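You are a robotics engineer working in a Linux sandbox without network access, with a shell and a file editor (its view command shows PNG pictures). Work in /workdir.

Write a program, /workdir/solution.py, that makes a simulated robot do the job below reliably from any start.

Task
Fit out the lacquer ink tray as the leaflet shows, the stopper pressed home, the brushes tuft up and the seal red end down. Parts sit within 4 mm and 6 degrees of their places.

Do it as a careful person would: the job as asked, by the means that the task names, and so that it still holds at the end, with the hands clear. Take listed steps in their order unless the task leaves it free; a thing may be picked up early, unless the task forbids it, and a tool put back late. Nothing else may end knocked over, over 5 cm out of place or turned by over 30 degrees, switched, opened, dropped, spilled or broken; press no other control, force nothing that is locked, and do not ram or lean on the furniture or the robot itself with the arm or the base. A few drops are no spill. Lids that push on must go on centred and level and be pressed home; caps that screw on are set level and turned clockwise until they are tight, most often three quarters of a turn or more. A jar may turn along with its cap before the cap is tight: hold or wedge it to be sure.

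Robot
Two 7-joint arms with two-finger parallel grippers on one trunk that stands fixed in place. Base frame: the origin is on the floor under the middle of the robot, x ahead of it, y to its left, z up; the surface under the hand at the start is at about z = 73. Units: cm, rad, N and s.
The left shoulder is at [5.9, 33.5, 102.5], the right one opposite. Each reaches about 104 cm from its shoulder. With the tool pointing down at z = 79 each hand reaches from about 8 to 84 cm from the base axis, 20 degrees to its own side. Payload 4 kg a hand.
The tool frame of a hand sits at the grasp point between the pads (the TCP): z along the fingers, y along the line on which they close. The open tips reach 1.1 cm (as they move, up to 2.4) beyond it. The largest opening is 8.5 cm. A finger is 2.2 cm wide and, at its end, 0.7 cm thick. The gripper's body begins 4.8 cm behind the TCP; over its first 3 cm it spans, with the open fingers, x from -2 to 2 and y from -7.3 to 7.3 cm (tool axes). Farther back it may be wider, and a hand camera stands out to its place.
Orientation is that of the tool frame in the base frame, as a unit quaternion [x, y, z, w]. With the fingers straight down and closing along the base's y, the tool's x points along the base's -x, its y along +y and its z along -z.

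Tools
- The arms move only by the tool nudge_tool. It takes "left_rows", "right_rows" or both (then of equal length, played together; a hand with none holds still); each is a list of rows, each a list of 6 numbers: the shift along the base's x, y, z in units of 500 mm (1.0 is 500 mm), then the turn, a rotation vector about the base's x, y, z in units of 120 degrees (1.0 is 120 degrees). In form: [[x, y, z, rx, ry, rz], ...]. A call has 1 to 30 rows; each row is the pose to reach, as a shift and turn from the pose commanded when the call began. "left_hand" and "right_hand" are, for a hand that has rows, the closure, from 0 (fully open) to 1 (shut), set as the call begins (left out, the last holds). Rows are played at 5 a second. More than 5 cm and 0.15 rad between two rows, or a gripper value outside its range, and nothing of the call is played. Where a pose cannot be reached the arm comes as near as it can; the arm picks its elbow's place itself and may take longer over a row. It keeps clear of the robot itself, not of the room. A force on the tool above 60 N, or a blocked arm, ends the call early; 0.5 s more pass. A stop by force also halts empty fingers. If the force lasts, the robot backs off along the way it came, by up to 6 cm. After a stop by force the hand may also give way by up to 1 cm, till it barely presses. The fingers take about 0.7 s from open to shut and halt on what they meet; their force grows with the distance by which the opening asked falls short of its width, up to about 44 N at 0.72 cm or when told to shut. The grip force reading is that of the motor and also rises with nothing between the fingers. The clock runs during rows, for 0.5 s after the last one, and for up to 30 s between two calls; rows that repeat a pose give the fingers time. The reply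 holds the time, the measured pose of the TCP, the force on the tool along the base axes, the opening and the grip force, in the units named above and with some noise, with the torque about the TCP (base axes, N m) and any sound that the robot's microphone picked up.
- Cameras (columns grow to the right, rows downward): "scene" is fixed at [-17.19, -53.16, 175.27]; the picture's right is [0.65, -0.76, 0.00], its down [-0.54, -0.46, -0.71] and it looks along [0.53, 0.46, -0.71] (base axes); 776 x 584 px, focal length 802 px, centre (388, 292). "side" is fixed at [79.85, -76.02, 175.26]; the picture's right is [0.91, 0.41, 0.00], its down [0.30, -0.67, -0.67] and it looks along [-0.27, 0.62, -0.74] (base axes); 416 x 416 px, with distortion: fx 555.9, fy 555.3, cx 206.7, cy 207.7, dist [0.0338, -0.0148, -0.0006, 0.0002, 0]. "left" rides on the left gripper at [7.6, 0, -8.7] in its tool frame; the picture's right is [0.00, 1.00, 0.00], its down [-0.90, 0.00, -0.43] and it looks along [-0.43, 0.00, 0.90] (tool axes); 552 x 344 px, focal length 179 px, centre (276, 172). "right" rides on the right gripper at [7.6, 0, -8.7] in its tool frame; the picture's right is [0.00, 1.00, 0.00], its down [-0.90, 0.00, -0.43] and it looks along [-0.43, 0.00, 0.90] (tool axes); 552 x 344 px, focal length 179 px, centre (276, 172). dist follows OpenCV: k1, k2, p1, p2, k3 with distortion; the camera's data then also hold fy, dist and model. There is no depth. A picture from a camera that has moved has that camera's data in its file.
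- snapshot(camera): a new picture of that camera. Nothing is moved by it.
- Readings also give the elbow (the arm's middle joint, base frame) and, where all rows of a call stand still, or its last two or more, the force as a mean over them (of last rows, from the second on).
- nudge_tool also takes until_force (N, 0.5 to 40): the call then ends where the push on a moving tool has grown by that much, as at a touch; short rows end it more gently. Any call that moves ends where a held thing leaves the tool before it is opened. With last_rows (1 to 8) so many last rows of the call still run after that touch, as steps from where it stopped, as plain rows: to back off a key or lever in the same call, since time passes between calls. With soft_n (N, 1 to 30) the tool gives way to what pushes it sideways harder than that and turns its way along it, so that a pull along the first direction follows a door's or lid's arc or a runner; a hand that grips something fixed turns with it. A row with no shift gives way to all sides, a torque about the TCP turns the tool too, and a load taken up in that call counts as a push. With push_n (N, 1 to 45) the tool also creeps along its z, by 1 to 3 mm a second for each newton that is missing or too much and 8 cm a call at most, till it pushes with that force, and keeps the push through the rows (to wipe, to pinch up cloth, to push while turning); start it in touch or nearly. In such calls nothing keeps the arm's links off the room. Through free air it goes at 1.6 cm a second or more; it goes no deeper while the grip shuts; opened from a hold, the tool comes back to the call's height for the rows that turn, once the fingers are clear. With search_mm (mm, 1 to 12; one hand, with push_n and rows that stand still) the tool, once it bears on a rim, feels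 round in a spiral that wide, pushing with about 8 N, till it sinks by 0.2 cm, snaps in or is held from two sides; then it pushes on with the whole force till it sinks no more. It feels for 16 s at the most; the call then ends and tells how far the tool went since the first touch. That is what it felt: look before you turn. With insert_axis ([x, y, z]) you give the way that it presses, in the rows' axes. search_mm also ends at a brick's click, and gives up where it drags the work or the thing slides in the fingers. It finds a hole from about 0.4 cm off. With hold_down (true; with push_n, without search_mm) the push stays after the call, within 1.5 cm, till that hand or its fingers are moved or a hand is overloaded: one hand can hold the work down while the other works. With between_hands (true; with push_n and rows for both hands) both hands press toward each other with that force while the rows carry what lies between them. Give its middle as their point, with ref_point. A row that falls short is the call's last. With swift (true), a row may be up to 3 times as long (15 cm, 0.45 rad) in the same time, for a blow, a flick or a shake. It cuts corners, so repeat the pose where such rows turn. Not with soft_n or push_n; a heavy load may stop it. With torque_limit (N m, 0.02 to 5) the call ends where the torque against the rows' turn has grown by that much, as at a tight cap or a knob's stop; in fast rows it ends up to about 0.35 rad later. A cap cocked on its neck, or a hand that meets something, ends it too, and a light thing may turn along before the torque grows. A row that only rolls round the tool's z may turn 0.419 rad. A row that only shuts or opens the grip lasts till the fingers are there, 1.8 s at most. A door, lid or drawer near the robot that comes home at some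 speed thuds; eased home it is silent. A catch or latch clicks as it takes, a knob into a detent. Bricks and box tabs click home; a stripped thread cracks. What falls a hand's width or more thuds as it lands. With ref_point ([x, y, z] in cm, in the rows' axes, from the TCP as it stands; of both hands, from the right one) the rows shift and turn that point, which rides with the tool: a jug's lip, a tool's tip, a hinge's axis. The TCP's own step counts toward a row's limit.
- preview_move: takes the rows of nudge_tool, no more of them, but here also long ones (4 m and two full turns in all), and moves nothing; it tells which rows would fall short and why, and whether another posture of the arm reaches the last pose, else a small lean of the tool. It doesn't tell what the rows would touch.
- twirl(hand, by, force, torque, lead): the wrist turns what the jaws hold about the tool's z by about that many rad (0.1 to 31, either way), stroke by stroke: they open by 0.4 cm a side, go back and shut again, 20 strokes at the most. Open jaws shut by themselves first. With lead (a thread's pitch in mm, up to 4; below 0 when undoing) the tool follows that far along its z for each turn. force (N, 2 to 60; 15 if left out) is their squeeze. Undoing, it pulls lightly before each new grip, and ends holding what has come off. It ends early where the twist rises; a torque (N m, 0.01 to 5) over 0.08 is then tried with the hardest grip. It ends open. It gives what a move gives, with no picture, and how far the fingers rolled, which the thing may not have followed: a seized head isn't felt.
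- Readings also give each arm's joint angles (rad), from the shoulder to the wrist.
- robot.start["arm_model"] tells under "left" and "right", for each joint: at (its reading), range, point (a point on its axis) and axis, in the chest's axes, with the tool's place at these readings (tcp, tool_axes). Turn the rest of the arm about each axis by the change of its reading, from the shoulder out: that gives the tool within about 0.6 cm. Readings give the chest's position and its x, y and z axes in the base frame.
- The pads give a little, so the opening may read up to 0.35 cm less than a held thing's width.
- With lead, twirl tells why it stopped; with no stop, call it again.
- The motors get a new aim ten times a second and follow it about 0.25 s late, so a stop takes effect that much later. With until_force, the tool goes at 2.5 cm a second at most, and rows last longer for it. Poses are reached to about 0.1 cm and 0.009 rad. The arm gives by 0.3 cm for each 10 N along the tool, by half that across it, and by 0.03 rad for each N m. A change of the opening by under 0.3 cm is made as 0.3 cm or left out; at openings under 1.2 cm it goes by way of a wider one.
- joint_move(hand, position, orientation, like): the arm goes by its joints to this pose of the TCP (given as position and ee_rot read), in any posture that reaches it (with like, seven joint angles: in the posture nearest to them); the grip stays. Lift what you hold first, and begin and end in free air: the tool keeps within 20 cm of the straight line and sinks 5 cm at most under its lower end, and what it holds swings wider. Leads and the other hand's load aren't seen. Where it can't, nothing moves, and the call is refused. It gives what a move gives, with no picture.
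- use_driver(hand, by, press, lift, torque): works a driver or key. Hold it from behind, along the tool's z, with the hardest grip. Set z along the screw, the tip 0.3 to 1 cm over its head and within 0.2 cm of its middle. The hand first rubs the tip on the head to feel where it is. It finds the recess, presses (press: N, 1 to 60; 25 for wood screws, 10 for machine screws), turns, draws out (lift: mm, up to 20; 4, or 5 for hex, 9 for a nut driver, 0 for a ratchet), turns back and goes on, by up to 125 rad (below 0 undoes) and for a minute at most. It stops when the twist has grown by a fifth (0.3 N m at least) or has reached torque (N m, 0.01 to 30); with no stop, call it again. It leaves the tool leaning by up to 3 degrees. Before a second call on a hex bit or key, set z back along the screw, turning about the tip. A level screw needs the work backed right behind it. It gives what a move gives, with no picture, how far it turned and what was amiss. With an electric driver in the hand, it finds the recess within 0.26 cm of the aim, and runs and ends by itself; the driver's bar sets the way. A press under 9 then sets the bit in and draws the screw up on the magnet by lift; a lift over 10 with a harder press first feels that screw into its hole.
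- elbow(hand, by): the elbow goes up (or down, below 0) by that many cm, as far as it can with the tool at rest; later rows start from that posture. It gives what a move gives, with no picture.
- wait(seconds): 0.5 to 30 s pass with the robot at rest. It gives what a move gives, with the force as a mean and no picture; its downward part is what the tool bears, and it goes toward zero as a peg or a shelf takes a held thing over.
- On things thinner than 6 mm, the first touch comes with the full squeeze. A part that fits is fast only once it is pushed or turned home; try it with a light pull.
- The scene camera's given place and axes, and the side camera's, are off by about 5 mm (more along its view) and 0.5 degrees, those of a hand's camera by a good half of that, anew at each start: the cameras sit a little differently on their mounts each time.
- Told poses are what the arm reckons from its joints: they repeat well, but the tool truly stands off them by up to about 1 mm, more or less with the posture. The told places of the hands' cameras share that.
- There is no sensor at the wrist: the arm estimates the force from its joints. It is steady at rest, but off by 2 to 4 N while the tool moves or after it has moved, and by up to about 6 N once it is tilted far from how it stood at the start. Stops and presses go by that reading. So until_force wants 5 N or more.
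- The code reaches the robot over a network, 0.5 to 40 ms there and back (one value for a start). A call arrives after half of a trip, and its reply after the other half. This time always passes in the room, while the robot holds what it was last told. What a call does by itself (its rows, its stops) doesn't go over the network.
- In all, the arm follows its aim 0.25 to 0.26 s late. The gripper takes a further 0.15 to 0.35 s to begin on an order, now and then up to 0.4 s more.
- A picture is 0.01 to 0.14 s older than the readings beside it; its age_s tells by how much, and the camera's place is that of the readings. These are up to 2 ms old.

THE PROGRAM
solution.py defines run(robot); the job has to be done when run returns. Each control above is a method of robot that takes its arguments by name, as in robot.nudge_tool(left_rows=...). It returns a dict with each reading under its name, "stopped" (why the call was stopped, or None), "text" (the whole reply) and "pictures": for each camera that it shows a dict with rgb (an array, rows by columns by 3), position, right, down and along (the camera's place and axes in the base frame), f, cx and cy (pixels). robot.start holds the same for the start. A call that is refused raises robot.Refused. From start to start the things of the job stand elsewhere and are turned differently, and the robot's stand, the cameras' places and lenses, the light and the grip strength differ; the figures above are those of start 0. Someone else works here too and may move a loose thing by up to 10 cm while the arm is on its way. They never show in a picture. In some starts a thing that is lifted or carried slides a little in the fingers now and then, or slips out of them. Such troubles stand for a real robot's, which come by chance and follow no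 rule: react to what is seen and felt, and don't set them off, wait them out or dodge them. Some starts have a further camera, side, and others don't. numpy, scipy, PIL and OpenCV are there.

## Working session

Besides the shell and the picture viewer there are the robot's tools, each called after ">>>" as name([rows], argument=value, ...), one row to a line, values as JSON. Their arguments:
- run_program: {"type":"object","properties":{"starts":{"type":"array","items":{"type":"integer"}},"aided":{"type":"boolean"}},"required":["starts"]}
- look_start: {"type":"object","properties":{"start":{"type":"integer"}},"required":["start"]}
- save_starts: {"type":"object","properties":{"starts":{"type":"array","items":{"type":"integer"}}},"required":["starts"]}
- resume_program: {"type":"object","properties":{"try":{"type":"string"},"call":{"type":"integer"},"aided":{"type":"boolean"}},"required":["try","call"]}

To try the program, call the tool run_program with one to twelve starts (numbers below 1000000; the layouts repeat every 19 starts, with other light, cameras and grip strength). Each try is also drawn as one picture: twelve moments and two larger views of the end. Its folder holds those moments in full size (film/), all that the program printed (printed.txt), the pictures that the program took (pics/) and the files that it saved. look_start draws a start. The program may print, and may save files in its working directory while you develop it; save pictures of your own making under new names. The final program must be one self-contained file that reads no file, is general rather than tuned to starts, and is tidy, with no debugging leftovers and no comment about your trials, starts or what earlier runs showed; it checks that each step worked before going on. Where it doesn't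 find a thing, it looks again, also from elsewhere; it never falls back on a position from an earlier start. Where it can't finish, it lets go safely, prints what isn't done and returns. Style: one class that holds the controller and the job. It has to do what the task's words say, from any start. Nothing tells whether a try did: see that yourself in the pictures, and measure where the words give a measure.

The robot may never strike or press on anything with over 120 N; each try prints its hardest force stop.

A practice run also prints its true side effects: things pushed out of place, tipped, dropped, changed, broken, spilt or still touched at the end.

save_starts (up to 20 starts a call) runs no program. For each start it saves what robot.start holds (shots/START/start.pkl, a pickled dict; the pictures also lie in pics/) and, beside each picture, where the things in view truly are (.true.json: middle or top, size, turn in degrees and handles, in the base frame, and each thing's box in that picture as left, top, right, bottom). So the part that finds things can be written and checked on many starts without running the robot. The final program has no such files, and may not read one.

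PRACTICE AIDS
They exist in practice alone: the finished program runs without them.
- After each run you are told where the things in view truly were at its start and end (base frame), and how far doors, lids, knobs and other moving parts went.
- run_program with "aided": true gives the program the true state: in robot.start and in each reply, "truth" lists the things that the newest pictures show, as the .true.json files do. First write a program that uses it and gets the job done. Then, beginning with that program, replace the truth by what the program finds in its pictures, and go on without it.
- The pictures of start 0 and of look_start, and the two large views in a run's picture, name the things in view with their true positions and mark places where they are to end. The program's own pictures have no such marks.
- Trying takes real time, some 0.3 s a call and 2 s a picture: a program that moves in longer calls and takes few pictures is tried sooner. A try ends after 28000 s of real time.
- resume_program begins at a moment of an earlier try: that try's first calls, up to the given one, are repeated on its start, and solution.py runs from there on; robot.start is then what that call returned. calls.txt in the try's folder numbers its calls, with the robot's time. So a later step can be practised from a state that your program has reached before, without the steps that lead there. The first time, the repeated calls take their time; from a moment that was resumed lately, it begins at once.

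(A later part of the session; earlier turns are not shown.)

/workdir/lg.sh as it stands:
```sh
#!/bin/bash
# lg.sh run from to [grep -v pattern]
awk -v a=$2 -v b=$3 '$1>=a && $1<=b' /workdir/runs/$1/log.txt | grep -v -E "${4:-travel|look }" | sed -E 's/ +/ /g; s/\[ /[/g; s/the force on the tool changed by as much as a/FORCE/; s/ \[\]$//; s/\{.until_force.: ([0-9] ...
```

```bash
cd /workdir && W=170 ./lg.sh 025_start117 680 860 "travel|look |text|trim|nudge" | grep -v "^ *[0-9]* seat \[" | head -50; W=170 ./lg.sh 025_start125 565 600 "travel|look |text|trim|nudge" | head -20; grep -h "seated .*brush" runs/025*/log.txt | sed -E 's/.*seated ([a-z]*) brush ([A-Za-z]*) \[ *([-0-9.]*) +([-0-9.]*) *\].*/\1 \3 \4/' | sort -k1,1 -k2,2n | awk '{a[$1]=a[$1]" "$2} END{for(k in a) print k, a[k]}'
```

```text
 682 seated red brush True [0.7 0.72] misfit 0.39 err [0.11 -0.08 -0.09] yaw 0.0 tilt 0.7/3
 693 seated red brush False [-0.02 0.61] misfit 0.49 err [0.11 -0.08 -0.09] yaw 0.0 tilt 0.7/3
 693 !! unseated red brush
 693 === attempt red brush
 702 track red brush True [0.67 0.68 0.69 0.68 0.68] err [0.04 0.04 -0.04] yaw 0.0 tilt 2.4/3
 702 resolve red brush True err [0.04 0.04 -0.04] yaw 0.0 tilt 2.4/3
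 702 seated red brush True [0.63 0.69] misfit 0.63 err [0.3 0.08 0.03] yaw 0.0 tilt 0.9/3
 714 seated red brush True [0.47 0.48] misfit 0.76 err [0.09 -0.05 0.05] yaw 0.0 tilt 0.9/3
 714 === attempt seal
 722 track seal True [0.71 0.72 0.71 0.72 0.72] err [0.01 0.06 0. ] yaw 1.2 tilt 0.0/0
 722 resolve seal True err [0.01 0.06 0. ] yaw 1.2 tilt 0.0/0
 728 track seal True [0.63 0.65 0.64 0.65 0.65] err [0. 0.03 -0.02] yaw 2.2 tilt 0.0/0
 728 resolve seal True err [0. 0.03 -0.02] yaw 2.2 tilt 0.0/0
 728 take seal right cost 1.9 lean 45 gap 3.2 grasp [1.3 0. 5.25] [-0.71 0. -0.71] err [0. 0.03 -0.02] yaw 2.2 tilt 0.0/0
 734 held 1.6 24.6 [1.8, 1.0, -0.1]
 740 load [] [0.01 -0.05 0.04] [-0.05 -0. -0.09] err [-0.03 0.01 -0.11] yaw 0.6 tilt 0.1/1
 740 load [] [0.01 -0.05 0.04] [-0.05 -0. -0.09] err [-0.03 0.01 -0.11] yaw 0.6 tilt 0.1/1
 744 sunk to [0.03 0.02 -0.11]
 747 seated seal True [0.84 0.84] misfit 0.05 err [-0.03 0.06 0.06] yaw 0.4 tilt 0.1/0
 747 === attempt inkstone
 755 seated inkstone True [0.92 0.9 ] misfit 0.20 err [-0.1 0.05 -0. ] yaw 0.0 tilt 0.2/0
 755 === attempt lid
 759 seated lid True [0.86 0.86] misfit 0.46 err [-0.05 -0.06 0.09] yaw 0.0 tilt 0.2/0
 759 === attempt dropper
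 770 seated dropper True [0.78 0.79] misfit 0.50 err [-0.1 -0.05 0.05] yaw -1.2 tilt 0.1/0
 770 === attempt stopper
 772 seated stopper True [0.6 0.58] misfit 0.32 err [-0.09 0.1 0.02] yaw 0.0 tilt 0.1/0
 772 === attempt ink stick
 780 seated ink stick True [0.7 0.66] misfit 0.31 err [-0.03 0.04 -0.03] yaw -0.2 tilt 0.2/0
 780 === attempt bamboo brush
 787 seated bamboo brush True [0.68 0.69] misfit 0.30 err [-0.12 0.02 0.11] yaw 0.0 tilt 0.1/0
 787 === attempt black brush
 794 seated black brush True [0.61 0.63] misfit 0.16 err [0.01 -0. 0.06] yaw 0.0 tilt 0.2/0
 794 === attempt red brush
 796 seated red brush False [0.09 0.6 ] misfit 0.76 err [-0.13 0.05 0.05] yaw 0.0 tilt 0.9/3
 796 !! unseated red brush
 804 track red brush True [0.71 0.7 0.71 0.7 0.7 ] err [-0.04 0.04 -0.06] yaw 0.0 tilt 2.7/3
 804 resolve red brush True err [-0.04 0.04 -0.06] yaw 0.0 tilt 2.7/3
 804 seated red brush True [0.65 0.73] misfit 0.66 err [0.24 0.08 0.03] yaw 0.0 tilt 0.8/3
 813 seated red brush False [0.35 0.62] misfit 0.46 err [0.24 0.08 0.03] yaw 0.0 tilt 0.8/3
 813 !! unseated red brush
 818 track red brush True [0.76 0.67 0.74 0.67 0.67] err [-0.04 0.17 0.03] yaw 0.0 tilt 2.3/3
 818 resolve red brush True err [-0.04 0.17 0.03] yaw 0.0 tilt 2.3/3
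 818 take red brush right cost 1.2 lean 31 gap 2.4000000000000004 grasp [-0.7 0. 7.66] [0.5 0. -0.87] err [-0.04 0.17 0.03] yaw 0.0 tilt 2.3/3
 824 held 0.76 24.8 [0.5, 0.5, 1.3]
 828 load [] [-0.19 -0. 0.07] [0.06 0. -0.03] err [0.07 -0.03 0.15] yaw 0.0 tilt 0.1/1
 828 !! slid red brush [-0.19 -0. 0.07] 0.0
 830 load [] [0.1 -0. -0.03] [-0.01 -0. 0. ] err [0.03 0.04 0.18] yaw 0.0 tilt 0.0/1
 830 !! slid red brush [0.1 -0. -0.03] -0.0
 834 sunk to [0.01 -0.08 0.07]
 568 load [] [-0.11 -0. 0.04] [-0.02 0. 0.01] err [0.17 -0.18 -0.01] yaw 0.0 tilt 0.3/0
 568 !! slid black brush [-0.11 -0. 0.04] 0.0
 568 seat [0.87 0.87] [0.04 0.01 0.06] [-0.14 0.01 0.11] err [0.06 0.01 0.02] yaw -0.1 tilt 0.0/0
 569 load [] [0. -0. 0.] [-0. 0. 0.] err [0.17 -0.18 0.08] yaw 0.0 tilt 0.3/0
 569 seat [0.87 0.87] [-0.01 -0.04 0.06] [-0.14 0.01 -0.01] err [0.05 -0.03 0.02] yaw -0.1 tilt 0.0/0
 575 sunk to [-0.08 0.03 0.02]
 578 seat [0.86 0.86] [-0.12 0.15 0.06] [-0.16 -0.01 0.5 ] err [0.03 -0. 0.02] yaw 0.4 tilt 0.0/0
 578 seated black brush False [0.28 0.52] misfit 0.32 err [0.24 0.2 0.04] yaw 0.0 tilt 0.2/3
 578 !! unseated black brush
 578 === attempt black brush
 588 track black brush True [0.56 0.52 0.55 0.52 0.52] err [-0.09 0.06 0.02] yaw 0.0 tilt 0.0/0
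 588 resolve black brush True err [-0.09 0.06 0.02] yaw 0.0 tilt 0.0/0
 588 seat [0.87 0.87] [-0.1 -0.01 0.06] [0.08 0.13 -0.05] err [-0.07 -0.01 0.02] yaw 0.3 tilt 0.0/0
 588 seated black brush True [0.48 0.5 ] misfit 0.43 err [-0.07 0.04 0.1 ] yaw 0.0 tilt 0.1/0
red  -0.02 0.09 0.35 0.47 0.49 0.5 0.53 0.55 0.57 0.58 0.59 0.61 0.61 0.61 0.61 0.63 0.64 0.64 0.64 0.65 0.66 0.69 0.69 0.7 0.71 0.73 0.73 0.74 0.75 0.77
black  0.28 0.35 0.39 0.43 0.45 0.45 0.46 0.48 0.49 0.49 0.49 0.51 0.54 0.54 0.55 0.55 0.55 0.55 0.56 0.58 0.6 0.6 0.61 0.61 0.65
bamboo  0.27 0.38 0.4 0.47 0.5 0.51 0.53 0.54 0.56 0.58 0.59 0.61 0.62 0.62 0.63 0.65 0.66 0.68 0.69 0.7 0.71 0.72 0.74 0.75
578  !!
693  !!
796  !!
813  !!
```

```bash
cd /workdir && ls && wc -l src/*.py && cat build.sh && awk 'length>120' src/*.py | head
```

```text
build.sh
colours.pkl
dev.py
e1.py
ebony.pkl
ed.py
evs.sh
exp_base.py
exp_tip.py
hooks.py
lg.sh
means.pkl
mock.py
mont.py
mounts.pkl
o1.txt
o2.txt
old
pics
py
replay.py
resume.py
runs
seat2.pkl
shots
solution.py
src
src_bak_017
src_bak_022
src_bak_025
start0
t1.py
t2.py
t_b.py
t_bundle.py
t_c.py
t_cal.py
t_cal2.py
t_drop.py
t_ebony.py
t_ev.py
t_find.py
t_fing.py
t_fing2.py
t_foot.py
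t_gain.py
t_gap.py
t_load.py
t_load0.py
t_lying.py
t_moves.py
t_notch.py
t_plan.py
t_prep.py
t_route.py
t_route2.py
t_search.py
t_seat.py
t_seat2.py
t_seated.py
t_seed.py
t_seedprep.py
t_shove.py
t_slips.py
t_sunk.py
t_survey.py
t_survey2.py
t_tmp.py
t_track.py
t_tray.py
t_wall.py
t_well.py
t_well2.py
t_well3.py
t_well4.py
t_well_prep.py
t_wire.py
t_wire2.py
t_wire3.py
truth.py
util.py
v
well3.pkl
wire.pkl
wire2.pkl
   296 src/a_geometry.py
   235 src/b_models.py
   139 src/c_vision.py
   372 src/d_finder.py
   120 src/e_planner.py
   884 src/f_job.py
  2046 total
#!/bin/bash
# ./build.sh final | ./build.sh CHEAT LIMIT TRIES
cd /workdir; cat src/*.py > solution.py
if [ "$1" != final ]; then cat hooks.py >> solution.py; echo "CHEAT, LIMIT, TRIES = $1, $2, $3" >> solution.py; echo "$4" >> solution.py; fi
python -c "import ast;ast.parse(open('solution.py').read())" && wc -l solution.py
```

```bash
cd /workdir && cat src/f_job.py
```

```text
# ------------------------------------------------------------------------------------- the job

# The leaflet's order. A name that comes again stands for a second look at that part.
STEPS = ["short divider", "long divider", "long divider", "inkstone", "rest", "pot", "dropper", "lid", "stopper",
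         "dropper", "ink stick", "stand", "bamboo brush", "black brush", "red brush", "seal",
         "inkstone", "lid", "dropper", "stopper", "ink stick", "bamboo brush", "black brush", "red brush", "seal"]
HOVER, GRAZE, LOOK_GAP, PASSING_GAP, SHOVE_LEAD = 3.0, 0.16, 5.0, 2.6, 1.3
SAFE_HEIGHT, TURNING_PLACE = 104.0, np.array([50.0, 25.0, 138.0])
PRESS_FORCE, SIDEWAYS_GIVE, SEARCH_TRIALS = 48.0, 0.012, 28
PROBES = [(0.0, 0.0), (0.001, 0.0), (-0.1, 0.0), (0.1, 0.0), (0.0, 0.1), (0.0, -0.1), (-0.2, 0.0), (0.2, 0.0),
          (-0.3, 0.0), (0.3, 0.0), (-0.42, 0.0), (0.42, 0.0)]


class InkTrayJob:
    """Drives the robot, keeps track of where everything is, and works through the leaflet.

    A step that goes wrong raises RuntimeError; the hand then lets go safely and the step begins anew.
    """

    def __init__(self, robot):
        self.robot, self.reading = robot, robot.start
        self.parts = kit()
        self.cameras = {hand: inverse(self.tool(hand)) @ view_of(robot.start["pictures"][hand]).pose for hand in SIDE}
        self.board_colours = {hand: np.array(BOARD_COLOUR) for hand in SIDE}
        self.views, self.survey_views, self.count = [], [], 0
        self.poses, self.since, self.missing, self.staged, self.done = {}, {}, set(), set(), set()
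        self.board, self.fixed = None, [box((-50.0, 150.0), (-100.0, 100.0), (0.0, TABLE_HEIGHT + BOARD), "board")]
        self.ground = self.base = relief_of(self.fixed)
        self.hand, self.held, self.width, self.grasp, self.hold = "right", None, None, None, None
        self.handicaps = dict.fromkeys(SIDE, 0.0)

    # ---- moving

    def tool(self, hand=None):
        hand = hand or self.hand
        pose = shift(*self.reading[f"{hand}_position"])
        pose[:3, :3] = Rotation.from_quat(self.reading[f"{hand}_ee_rot"]).as_matrix()
        return pose

    def at(self, pose, distance, rotation):
        """Whether the tool is within this distance and rotation of a pose."""
        return (abs(difference(self.tool(), pose)) < np.repeat([distance, rotation], 3)).all()

    def gap(self, hand=None):
        return self.reading[f"{hand or self.hand}_finger_gap"]

    def force(self):
        return np.array(self.reading[f"{self.hand}_force"])

    def command(self, control, **arguments):
        """Calls a control of the robot and makes sure that a held part is still there."""
        try:
            self.reading = getattr(self.robot, control)(**arguments)
        except self.robot.Refused as refusal:
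            raise RuntimeError(f"the robot refused a move: {refusal}") from refusal
        if self.held:
            self.put(self.held, self.tool() @ self.hold)
            if self.gap() < self.width - 0.35 or "left the tool" in (self.reading["stopped"] or ""):
                self.missing.add(self.held)
                self.held = None
                raise RuntimeError("it slipped from the fingers")

    def play(self, poses, gap=None, **options):
        """Takes the working hand through these poses. Returns whether something stopped it."""
        if gap is not None:
            options[f"{self.hand}_hand"] = float(np.clip(1 - gap / FULL_GAP, 0, 1))
        origin = self.tool()
        while len(poses):
            steps = np.array([difference(origin, pose) for pose in poses[:30]])
            count = int(np.cumprod(np.linalg.norm(steps[:, 3:], axis=1) < 2.8).sum())
            self.command("nudge_tool", **{f"{self.hand}_rows": (steps[:count] / ROW_UNITS).tolist()}, **options)
            if self.reading["stopped"]:
                return True
            origin, poses = poses[count - 1], poses[count:]
        return False

    def glide(self, goal, pace=1.5, **options):
        """Moves the tool straight to a pose. Returns whether something stopped it."""
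        return self.play(paced(straight(self.tool(), goal), pace), **options)

    def trim(self, goal, slack):
        """Moves the tool to a nearby pose, until its tips or the foot of its load are within about the slack."""
        points = gripper_points(round(self.gap(), 1))[0]
        if self.held:
            corners = self.parts[self.held].corners
            points = carry(self.hold, corners[corners[:, 2] < 0.2])
        for allowed in slack * np.linspace(0.7, 1.4, 8):
            errors = (carry(self.tool(), points) - carry(goal, points)) * (1.0, 1.0, 0.3)
            if np.linalg.norm(errors, axis=1).max() < allowed or self.glide(goal, until_force=9.0):
                break

    def grip(self, gap):
        self.play([self.tool()] * 2, gap)

    def sweep_to(self, goal, gap=None):
        """Takes the tool straight up, across above all things, and straight down. Returns whether it got there."""
        start, joints = self.tool(), np.array(self.reading[f"{self.hand}_joint angles"])
        routes, relief = [], widened(self.relief(), 1.2)
        for poses, righted, detour in sweeps(start, goal, np.array([45.0, 20.0 * SIDE[self.hand], 0.0])):
            poses[:, 2, 3] = self.safe_heights(relief, poses, max(self.gap(), gap or 0))
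            angles, cost = postures(self.hand, poses[np.r_[0:400:14, -1]])
            if abs(np.diff(angles, axis=0)).max() < 0.9 and abs(angles[0, 6] - joints[6]) < 2.0:
                routes.append((cost[1:-1].max() + detour + righted * (3.0 if self.held else 0.3), poses))
        cost, poses = min(routes, key=lambda route: route[0], default=(np.inf, None))
        if cost == np.inf:
            return False
        pace = 3.5 if self.held else 4.5
        if start[2, 3] < poses[0, 2, 3] - 0.3:
            self.glide(poses[0], pace)
            poses = np.vstack([straight(self.tool(), poses[14]), poses[15:]])
        rows = paced(poses, pace)
        if goal[2, 3] < poses[-1, 2, 3] - 0.3:
            rows += [poses[-1], *paced(straight(poses[-1], goal), 2.5)]
        self.play(rows[:-1] + [goal], gap)
        return self.at(goal, 0.5, 0.04)

    def travel(self, goal, gap=None):
        """Brings the tool to a pose. Where rows do not lead there, the arm's joints first turn it high up."""
        if self.sweep_to(goal, gap):
            return
        wrist = TURNING_PLACE * (1.0, SIDE[self.hand], 1.0)
        before, after = (shift(*wrist) @ shift(*WRIST * pose[:3, 2] - pose[:3, 3]) @ pose
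                         for pose in (self.tool(), goal))
        if not self.sweep_to(before):
            self.glide(shift(z=max(SAFE_HEIGHT - self.tool()[2, 3], 0.0)) @ self.tool(), 3.5)
        self.command("joint_move", hand=self.hand, position=after[:3, 3].tolist(),
                     orientation=Rotation.from_matrix(after[:3, :3]).as_quat().tolist(),
                     like=postures(self.hand, after)[0].tolist())
        if not self.sweep_to(goal, gap):
            self.handicaps[self.hand] += 1.5
            raise RuntimeError("the arm does not get there")

    def safe_heights(self, relief, poses, gap):
        """The heights at which the tool and its load can pass through these poses: rising early, sinking late."""
        points = np.vstack(gripper_points(round(gap, 1))[1:])
        if self.held:
            points = np.vstack([points, carry(self.hold, self.parts[self.held].edges.points[::3])])
        some = np.r_[0:len(poses):6, len(poses) - 1]
        needed = poses[some, 2, 3] - headroom(relief, carry(np.float32(poses[some]), points)) + 1.2
        way = np.r_[0, np.linalg.norm(np.diff(poses[:, :2, 3], axis=0), axis=1).cumsum()]
        ramps = needed - 0.6 * np.maximum(abs(way[:, None] - way[some]) - 6.0, 0)
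        return np.maximum(ramps.max(1), poses[:, 2, 3])

    def use(self, hand):
        """Makes this hand the working one, with the other out of its way."""
        if hand != self.hand:
            self.park()
            self.hand = hand

    def park(self):
        self.visit(upright(50.0, 46.0 * SIDE[self.hand], 100.0), spread=180)

    def visit(self, goal, gap=None, spread=30):
        """Travels to a pose, turned by up to the spread or leaning forward where that suits the arm."""
        turns = np.array([(yaw, lean) for yaw in range(-spread, spread + 1, 10) for lean in (0, 10, 20, 30)])
        goals = stepped(goal, [difference(np.eye(4), turn("y", -lean) @ turn("z", yaw)) for yaw, lean in turns])
        self.travel(goals[(self.discomfort(self.hand, goals) + ((turns / (spread, 30)) ** 2).sum(1) / 2).argmin()], gap)

    def discomfort(self, hand, tools):
        """How awkward each pose of the tool is for this arm, coming from where it stands."""
        lean = np.degrees(np.arccos(np.clip(-tools[..., 2, 2], -1, 1)))
        wrists = tools[..., :3, 3] - WRIST * tools[..., :3, 2]
        usable = ((lean < MAX_LEAN) & (np.minimum(tools[..., 1, 3] * SIDE[hand], wrists[..., 1] * SIDE[hand]) > -22)
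                  & (np.hypot(wrists[..., 0], wrists[..., 1]) > 26))
        result = np.full(lean.shape, np.inf)
        if usable.any():
            angles, cost = postures(hand, tools[usable])
            travel = 0.1 * abs(angles[:, 6] - self.reading[f"{hand}_joint angles"][6]) + 0.4 * (hand != self.hand)
            result[usable] = cost + travel + 0.5 * (lean[usable] / 45) ** 2 + self.handicaps[hand]
        return result

    def choose(self, tools, cost):
        """The best of these poses of the tool for either hand; that hand becomes the working one."""
        above = shift(z=12.0) @ tools
        costs = np.array([cost + self.discomfort(hand, tools) + 2 * np.isinf(self.discomfort(hand, above))
                          for hand in SIDE])
        if costs.min() == np.inf:
            raise RuntimeError("no hand gets near it")
        hand, index = np.unravel_index(costs.argmin(), costs.shape)
        self.use(list(SIDE)[hand])
        return tools[index]

    # ---- knowing what is where

    def look(self, hand=None):
        """Takes a picture with a hand's camera, by default that of the working hand."""
        hand = hand or self.hand
        view = view_of(self.robot.snapshot(camera=hand)["pictures"][hand])
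        view.hand, view.gap, view.tool, view.number = hand, self.gap(hand), self.tool(hand), self.count
        view.pose = view.tool @ self.cameras[hand]
        self.count += 1
        if self.held:
            self.since[self.held] = view.number
        else:
            self.views = self.views[-9:] + [view]
        return view

    def lay_board(self, pose):
        """Notes the board's pose, and the heights of all that is fixed."""
        self.board, self.fixed = pose, placed(pose, ground_solids() + fixture_solids())
        self.ground = relief_of(self.fixed + placed(pose, [CLUTTER]))
        self.base = relief_of(placed(pose, ground_solids() + [RACK_BASE]))

    def riders(self, name):
        """All that is seated in a thing, directly or not."""
        seated = [other for other in self.done if self.parts[other].host == name]
        return seated + [rider for other in seated for rider in self.riders(other)]

    def put(self, name, pose):
        """Notes a thing's pose; what is seated in it goes along."""
        for rider in self.riders(name):
            self.poses[rider] = pose @ inverse(self.poses[name]) @ self.poses[rider]
        self.poses[name] = pose

    def model(self, name):
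        """What a thing looks like; one that has gone missing has taken along what is seated in it."""
        part = self.parts[name]
        solids = [solid for rider in self.riders(name)
                  for solid in placed(inverse(self.poses[name]) @ self.poses[rider], self.parts[rider].solids)]
        if name not in self.missing or not solids:
            return part
        return SimpleNamespace(**{**vars(part), **vars(model_of(part.solids + solids, 0.7))})

    def relief(self, without=None):
        """The heights of everything but what is held, and one more thing."""
        omitted = {other for name in (without, self.held) if name for other in (name, *self.riders(name))}
        return relief_of([solid for name, pose in self.poses.items() if name not in omitted
                          for solid in placed(pose, self.parts[name].solids)], self.ground)

    def floors(self, name):
        """The lowest and the highest surface on which the thing might lie."""
        part = self.parts[name]
        if name == "tray":
            return self.base, self.base
        solids = placed(self.poses["tray"], self.parts["tray"].solids[:1]) + ([] if "brush" in name else self.fixed)
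        if part.host in self.done:
            solids += placed(self.seat(name), [block(*part.size[:2] + 0.8, (-1.0, 0.0), "other")])
        return widened(relief_of(solids, self.base), -0.3), widened(self.relief(without=name), 0.2)

    def sights(self, name, views):
        """What these views tell about one thing, with all others drawn where they are known to be."""
        sights, model = [], self.model(name)
        lost = self.missing.difference(self.riders(name))
        omitted = {name}.union(lost, *map(self.riders, lost))
        for view in views:
            gripper = gripper_solids(view.gap)[:9] + ([FINGER_SHADE] if view.gap < 1.25 else [])
            scene = {"gripper": (view.tool, gripper), len(self.fixed): (np.eye(4), self.fixed)}
            scene.update({other: (pose, self.parts[other].solids) for other, pose in self.poses.items()
                          if other not in omitted and self.since[other] <= view.number})
            for key, (pose, solids) in scene.items():
                relative = inverse(view.pose) @ pose
                if key not in view.layers or (abs(view.layers[key][0] - relative) > (0.003, 0.003, 0.003, 0.08)).any():
                    view.layers[key] = relative, render(view, placed(pose, solids))
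            sights.append(sight_of(view, [view.layers[key][1] for key in scene], model, self.board_colours[view.hand]))
        return sights

    def recent(self, name):
        """The views taken since the thing last moved, the newest last."""
        views = {view.number: view for view in self.survey_views + self.views}
        return [views[number] for number in sorted(views) if number >= self.since.get(name, 0)]

    def find(self, name, views, area, count=10):
        """Searches an area in these views for a thing. Returns its likeliest pose and the support for that."""
        part, sights, floors = self.model(name), self.sights(name, views), self.floors(name)
        grounds, trials = [floors[0]], []
        if name in self.missing and self.done:
            grounds.append(np.full_like(floors[0], self.board[2, 3] + CONTENTS))
        for ground, attitude in itertools.product(grounds, part.attitudes):
            spin = len(part.symmetries) > 4 and abs(attitude[2, 2]) > 0.9
            yaws = [0] if spin else np.arange(0, 360, 6 if part.size.max() > 12 else 12)
< truncated lines 273-604 >
... name, round(self.gap(), 1)
        self.hold = self.grasp = rigid(off * (1, 0, 1, 0, 1, 0)) @ inverse(plan.grasp)
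        self.glide(shift(z=1.5) @ self.tool(), 0.8)
        if self.gap() > width + 0.1 and len(self.parts[name].symmetries) <= 4:
            raise RuntimeError("it sits askew in the fingers")

    def shove(self, name):
        """Pushes a part along the ground with the shut fingers, lengthwise or sideways, to where it has more room."""
        start, way = self.shoving(name)
        self.travel(shift(z=HOVER) @ start, 0.0)
        self.trim(shift(z=HOVER) @ start, 0.2)
        self.since[name] = self.count
        if not self.glide(start, until_force=8.0):
            self.glide(shift(*way) @ start, 0.5, until_force=8.0)
            self.put(name, shift(*self.tool()[:3, 3] - start[:3, 3] - SHOVE_LEAD * unit(way)) @ self.poses[name])
            self.glide(shift(*-SHOVE_LEAD * unit(way)) @ self.tool())
        self.glide(shift(z=HOVER) @ self.tool())

    def clasp(self, least, most):
        """Shuts the fingers, and opens them again unless they halt between these openings."""
        gap = self.gap()
        self.grip(0.0)
        if not least < self.gap() < most:
            self.grip(gap)
            raise RuntimeError("the fingers did not close on it")

    def meeting(self, name, taker):
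        """Where to hold the part for the other hand, and the grasp with which that can take it and seat it."""
        part, seat = self.parts[name], self.seat(name)
        width = part.pinches[0].width
        grasps = np.array([shift(x, 0.0, part.size[2] + fingertip(width) - 1.0) @ DOWN @ turn("z", flip)
                           for x in np.arange(-4.0, 4.1, 0.5) for flip in (0, 180)])
        cost = fit_at(site_of(self.relief(), placed(seat, part.solids)), seat @ grasps, width, 0.0)[0]
        cost += self.discomfort(taker, seat @ grasps) + part.heft * abs(grasps[:, 0, 3])
        giver = placed(inverse(self.hold), gripper_solids(PASSING_GAP))
        points = np.vstack(gripper_points(PASSING_GAP)[1:])
        cost += [np.inf if clearance(carry(grasp, points), giver).min() < 1.5 else 0.0 for grasp in grasps]
        poses = np.array([shift(x, 0.0, 99.0) @ turn("z", yaw) @ turn("x", roll)
                          for x in (45.0, 55.0) for yaw in range(0, 360, 15) for roll in (-45, 45)])
        tools = poses @ inverse(self.hold)
        cost = cost + self.discomfort(taker, poses[:, None] @ grasps)
        cost += (self.discomfort(self.hand, tools) + 20 * SIDE[self.hand] * tools[:, 1, 2])[:, None]
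        if cost.min() == np.inf:
            raise RuntimeError("the other hand cannot take it")
        place, grasp = np.unravel_index(cost.argmin(), cost.shape)
        return tools[place], grasps[grasp]

    def pass_over(self, name):
        """Passes a part that is held by its top and bottom to the other hand, which takes it by its sides."""
        giver, (taker,) = self.hand, set(SIDE) - {self.hand}
        place, grasp = self.meeting(name, taker)
        self.travel(place)
        self.sight_load(self.look())
        tool, width = self.poses[name] @ grasp, self.parts[name].pinches[0].width
        self.hand, self.held, keeper = taker, None, giver
        try:
            self.travel(tool @ shift(z=-10.0), PASSING_GAP)
            self.glide(tool, until_force=8.0)
            self.trim(tool, 0.14)
            self.clasp(width - 0.35, width + 0.35)
            off = difference(np.eye(4), inverse(self.tool()) @ tool)
            self.hold = self.grasp = rigid(off * (1, 0, 1, 0, 1, 0)) @ inverse(grasp)
            self.hand, self.width, keeper = giver, round(self.gap(), 1), taker
            self.grip(PASSING_GAP)
        finally:
            self.glide(self.tool() @ shift(z=-10.0))
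            self.use(keeper)
            self.held = name

    def sight_load(self, view, touched=False):
        """Corrects the held part's pose by this view."""
        part, pose, sights = self.parts[self.held], view.tool @ self.grasp, self.sights(self.held, [view])
        pads = carry(view.tool, np.array([0.0, 0.0, fingertip(self.width) - 0.8]))
        if pose[2, 2] * part.size[2] > 10.0:
            pose, leave = footed(view, part, pose, touched), 0.01
        else:
            pose, leave = slipped(sights[0], part, pose, pads, touched), 0.06
        stiffness = springs([leave, 0.05, leave, 0.4, 0.05 if part.tall else 2.0, 0.4], view.tool[:3, :3])
        self.put(self.held, align(sights, part, pose, stiffness, (3, 2, 2), about=carry(inverse(pose), pads)))
        self.grasp, self.hold = inverse(view.tool) @ pose, inverse(view.tool) @ self.poses[self.held]

    def gain(self, name, view, poses):
        """How much better this view bears out the second pose than the first, for a thing with all that is in it."""
        totals = np.zeros((2, 4))
        for each in (name, *self.riders(name)):
            sights, place = self.sights(each, [view]), inverse(self.poses[name]) @ self.poses[each]
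            totals += [judge(sights, self.parts[each], pose @ place) for pose in poses]
        return quality(totals[1], trust=12.0) - quality(totals[0], trust=12.0)

    def sight_seat(self, name, view):
        """A part's seat as this view shows it. The noted pose of its host is corrected as well."""
        part = self.parts[name]
        host, pose, sights = self.parts[part.host], self.poses[part.host], self.sights(part.host, [view])
        moved = polish(sights, host, pose, leeway(host, 0.4) * (1, 1, 0.03, 0.03, 0.03, 1), rounds=6)
        stiffness = springs([0.3, 0.3, 0.05, 0.25, 0.25, 2.0])
        rivals = [align(sights, host, each, stiffness, (3, 2, 2), about=part.seat[:3, 3])
                  for each in (pose, flat(moved, pose[2, 3]))]
        fits = [quality(judge(sights, host, rival), trust=12.0) for rival in rivals]
        if max(fits) < GLIMPSED:
            self.missing.update((part.host, "tray"))
            raise RuntimeError(f"the {part.host} is not in its place")
        seen = rivals[int(fits[1] > fits[0] + 0.05 and self.gain(part.host, view, rivals) > 0.02)]
        self.put(part.host, flat(seen, pose[2, 3]))
        return seen @ part.seat

    def insert(self, name):
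        """Sets the held part into its seat: aims by sight, then lowers it by touch until it is in its guides.

        The foot of a tall part is first seen from where it shows clear of its hole. Sight leaves open how far off
        that foot is; a touch on the rim tells that, too.
        """
        part, placing = self.parts[name], self.placing([self.seat(name)], self.parts[name].allowance + 0.5)
        seat, across = self.seat(name), np.eye(4)

        def aim(height):
            return shift(z=height) @ across @ seat @ placing.symmetry @ inverse(self.hold)

        self.travel(aim(part.depth + 2.5))
        ray = (self.tool() @ (self.cameras[self.hand] - self.hold))[:3, 3]
        standoff = np.clip(0.5 + part.tall * (part.size[0] + 0.2) * ray[2] / np.hypot(*ray[:2]), 0.8, 2.2)
        for count, (x, y) in enumerate(PROBES):
            for height in (0.3,) if count else (standoff, 0.3):
                view = self.look()
                self.sight_load(view, touched=count > 0)
                seat = self.sight_seat(name, view)
                across = shift(*(flat(view.tool, 0.0)[:3, :2] @ (x, y)))
                self.trim(aim(part.depth + height), min(height / 5, 0.16))
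            site = site_of(self.relief(), placed(seat, part.solids))
            _, gap, drop = fit_at(site, aim(0.0)[None], self.width, 9.0)[:, 0]
            touched = self.glide(aim(min(drop, part.allowance) or -0.6), 0.5, until_force=6.0)
            height = self.tool()[2, 3] - aim(0.0)[2, 3]
            if not touched or height < part.snug or part.depth <= 0.5 and count >= 2:
                return self.release(gap)
            if part.tall or height > part.depth + 0.25:
                way = capped(ray) if part.tall else np.array([0.0, 0.0, 1.0])
                self.grasp = self.hold = shift(*(part.depth - height) * way @ self.tool()[:3, :3]) @ self.hold
            self.glide(shift(z=standoff) @ self.tool())
        self.missing.update((part.host, "tray"))
        raise RuntimeError("it does not go in")

    def set_down(self, places):
        """Sets the held part down on the board, at the best of these places."""
        placing = self.placing(places, 0.8)
        tool = placing.target @ placing.symmetry
        self.travel(shift(z=2.0) @ tool @ inverse(self.hold))
        self.sight_load(self.look())
        self.trim(shift(z=1.0) @ tool @ inverse(self.hold), 0.3)
        self.glide(shift(z=placing.drop or -1.2) @ tool @ inverse(self.hold), 0.5, until_force=6.0)
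        self.release(placing.gap)

    def release(self, gap):
        self.since[self.held], self.held = self.count, None
        self.grip(gap)
        self.glide(shift(z=HOVER + 0.5) @ self.tool())

    def let_go(self):
        """Frees the hand after a step went wrong. A held part goes onto the bare board, or else straight down."""
        with contextlib.suppress(RuntimeError):
            self.glide(shift(z=2.0 if self.held else HOVER) @ self.tool())
            if self.held:
                self.set_down(self.resting_places(self.held, np.inf))
        with contextlib.suppress(RuntimeError):
            if self.held:
                self.glide(shift(z=-20.0) @ self.tool(), until_force=6.0)
                self.release(self.width + 1.0)

    def press(self, name):
        """Presses a part home with the shut fingers in small steps that keep the push straight, then eases off."""
        top = carry(self.poses[name], np.r_[0.0, 0.0, self.parts[name].size[2]])
        tools = np.array([upright(*top, yaw) @ shift(z=-fingertip(0.0)) for yaw in range(0, 360, 15)])
        tool = self.choose(tools, fit_at(site_of(self.relief(without=name), []), tools, 0.0, 0.0)[0])
        self.travel(shift(z=1.5) @ tool, 0.0)
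        self.trim(shift(z=0.8) @ tool, 0.12)
        idle = self.force()
        self.glide(shift(z=-0.6) @ tool, 0.5, until_force=7.0)
        spot, way, home = self.tool()[:3, 3], np.zeros(3), False
        for _ in range(18):
            push, snapped = self.force() - idle, "snap" in self.reading["text"]
            if home or push[2] > PRESS_FORCE or self.tool()[2, 3] < tool[2, 3] - 0.9:
                break
            step = np.r_[(spot - self.tool()[:3, 3] + SIDEWAYS_GIVE * push)[:2], -0.2]
            self.play([shift(*step) @ self.tool()] * 3)
            way, home = way + step, snapped
        self.glide(shift(*-way + (0.0, 0.0, 0.3)) @ self.tool(), 0.2)
        self.glide(shift(z=HOVER + 1.0) @ self.tool())
        if not home and push[2] < PRESS_FORCE:
            raise RuntimeError("it does not take the push")

    def misfit(self, name, pose, seat):
        """How far a part at this pose is from a seat, where 1 is as far as it may be."""
        part = self.parts[name]
        points = np.array([np.zeros(3), part.middle * (0, 0, 1)])
        off = np.linalg.norm(carry(pose, points) - carry(seat, points), axis=1).max()
        if len(part.symmetries) > 4:
            return max(off / 0.4, angle(pose[:3, 2], seat[:3, 2]) / 6)
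        turns = [np.linalg.norm(difference(seat, pose @ symmetry)[3:]) for symmetry in part.symmetries]
        return max(off / 0.4, np.degrees(min(turns)) / 6)

    def seated(self, name, view):
        """Whether this view shows a part in its seat, the right way round."""
        part, seat = self.parts[name], self.sight_seat(name, view)
        sights = self.sights(name, [view])
        floors = np.full(RELIEF_SHAPE, seat[2, 3], np.float32), self.floors(name)[1]
        snug = polish(sights, part, seat, np.array([part.play, part.play, 0.001, 0.001, 0.001, 0.001]) / 2, rounds=6)
        loose = polish(sights, part, seat, leeway(part, 0.4), floors)
        rivals = [align(sights, part, snug, springs([part.play, part.play, 0.04, 0.3, 0.3, 2.0]), (3, 2, 2)),
                  align(sights, part, loose, springs([0.2] * 3 + [3] * 3), (2, 2))]
        fits = [quality(judge(sights, part, rival)) for rival in rivals]
        pose = rivals[int(fits[1] > fits[0] + 0.15)]
        twin, clear = likeliest(sights, part, pose)
        pose = twin if clear else pose
        if max(fits) < GLIMPSED or self.misfit(name, pose, seat) > 0.8:
            return False
        self.put(name, pose)
        return True

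    def sits(self, name, view):
        """Whether a part is in its seat. A brush may lean along the view, so it is looked at from the side too."""
        return self.seated(name, view) and ("brush" not in name or self.seated(name, self.peek(name, [view])))

    # ---- the leaflet's steps

    def move(self, name):
        """Takes a part to its seat, or first to a place where it is easier to take. Returns whether it is seated."""
        plan = self.approach(name)
        self.take(name, plan)
        if plan.pinch.passing:
            self.pass_over(name)
        elif np.linalg.norm((plan.target - self.seat(name))[:3, 3]) > 1.5:
            self.set_down([plan.target])
            self.staged.add(name)
            return False
        self.insert(name)
        return self.sits(name, self.look())

    def attempt(self, name):
        """One go at a step, or a second look at one that is done. Returns whether the part is then in its seat."""
        for host in ("tray", self.parts[name].host):
            if host in self.missing:
                self.locate(host)
        if name in self.done and self.seated(name, self.peek(name)):
            return True
        self.done.discard(name)
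        self.locate(name)
        near = self.misfit(name, self.poses[name], self.seat(name)) < 1.2
        if not (near and self.sits(name, self.views[-1]) or self.move(name)):
            return False
        if name == "stopper":
            self.press(name)
            return self.seated(name, self.peek(name))
        return True

    def fit(self, name):
        """Brings a part into its seat, trying again where that goes wrong."""
        trouble = "it does not stay in its seat"
        for _ in range(8):
            try:
                if self.attempt(name):
                    self.done.add(name)
                    self.handicaps = dict.fromkeys(SIDE, 0.0)
                    return
            except (RuntimeError, ValueError) as error:
                trouble = error
                self.let_go()
        raise RuntimeError(f"{name}: {trouble}")

    def run(self):
        try:
            self.survey()
            for name in STEPS:
                self.fit(name)
        except RuntimeError as error:
            print(f"Stopped ({error}).")
        with contextlib.suppress(RuntimeError):
            self.park()
        undone = [name for name in dict.fromkeys(STEPS) if name not in self.done]
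        print("Not done: " + ", ".join(undone) if undone else "The ink tray is fitted out.")


def run(robot):
    InkTrayJob(robot).run()
```

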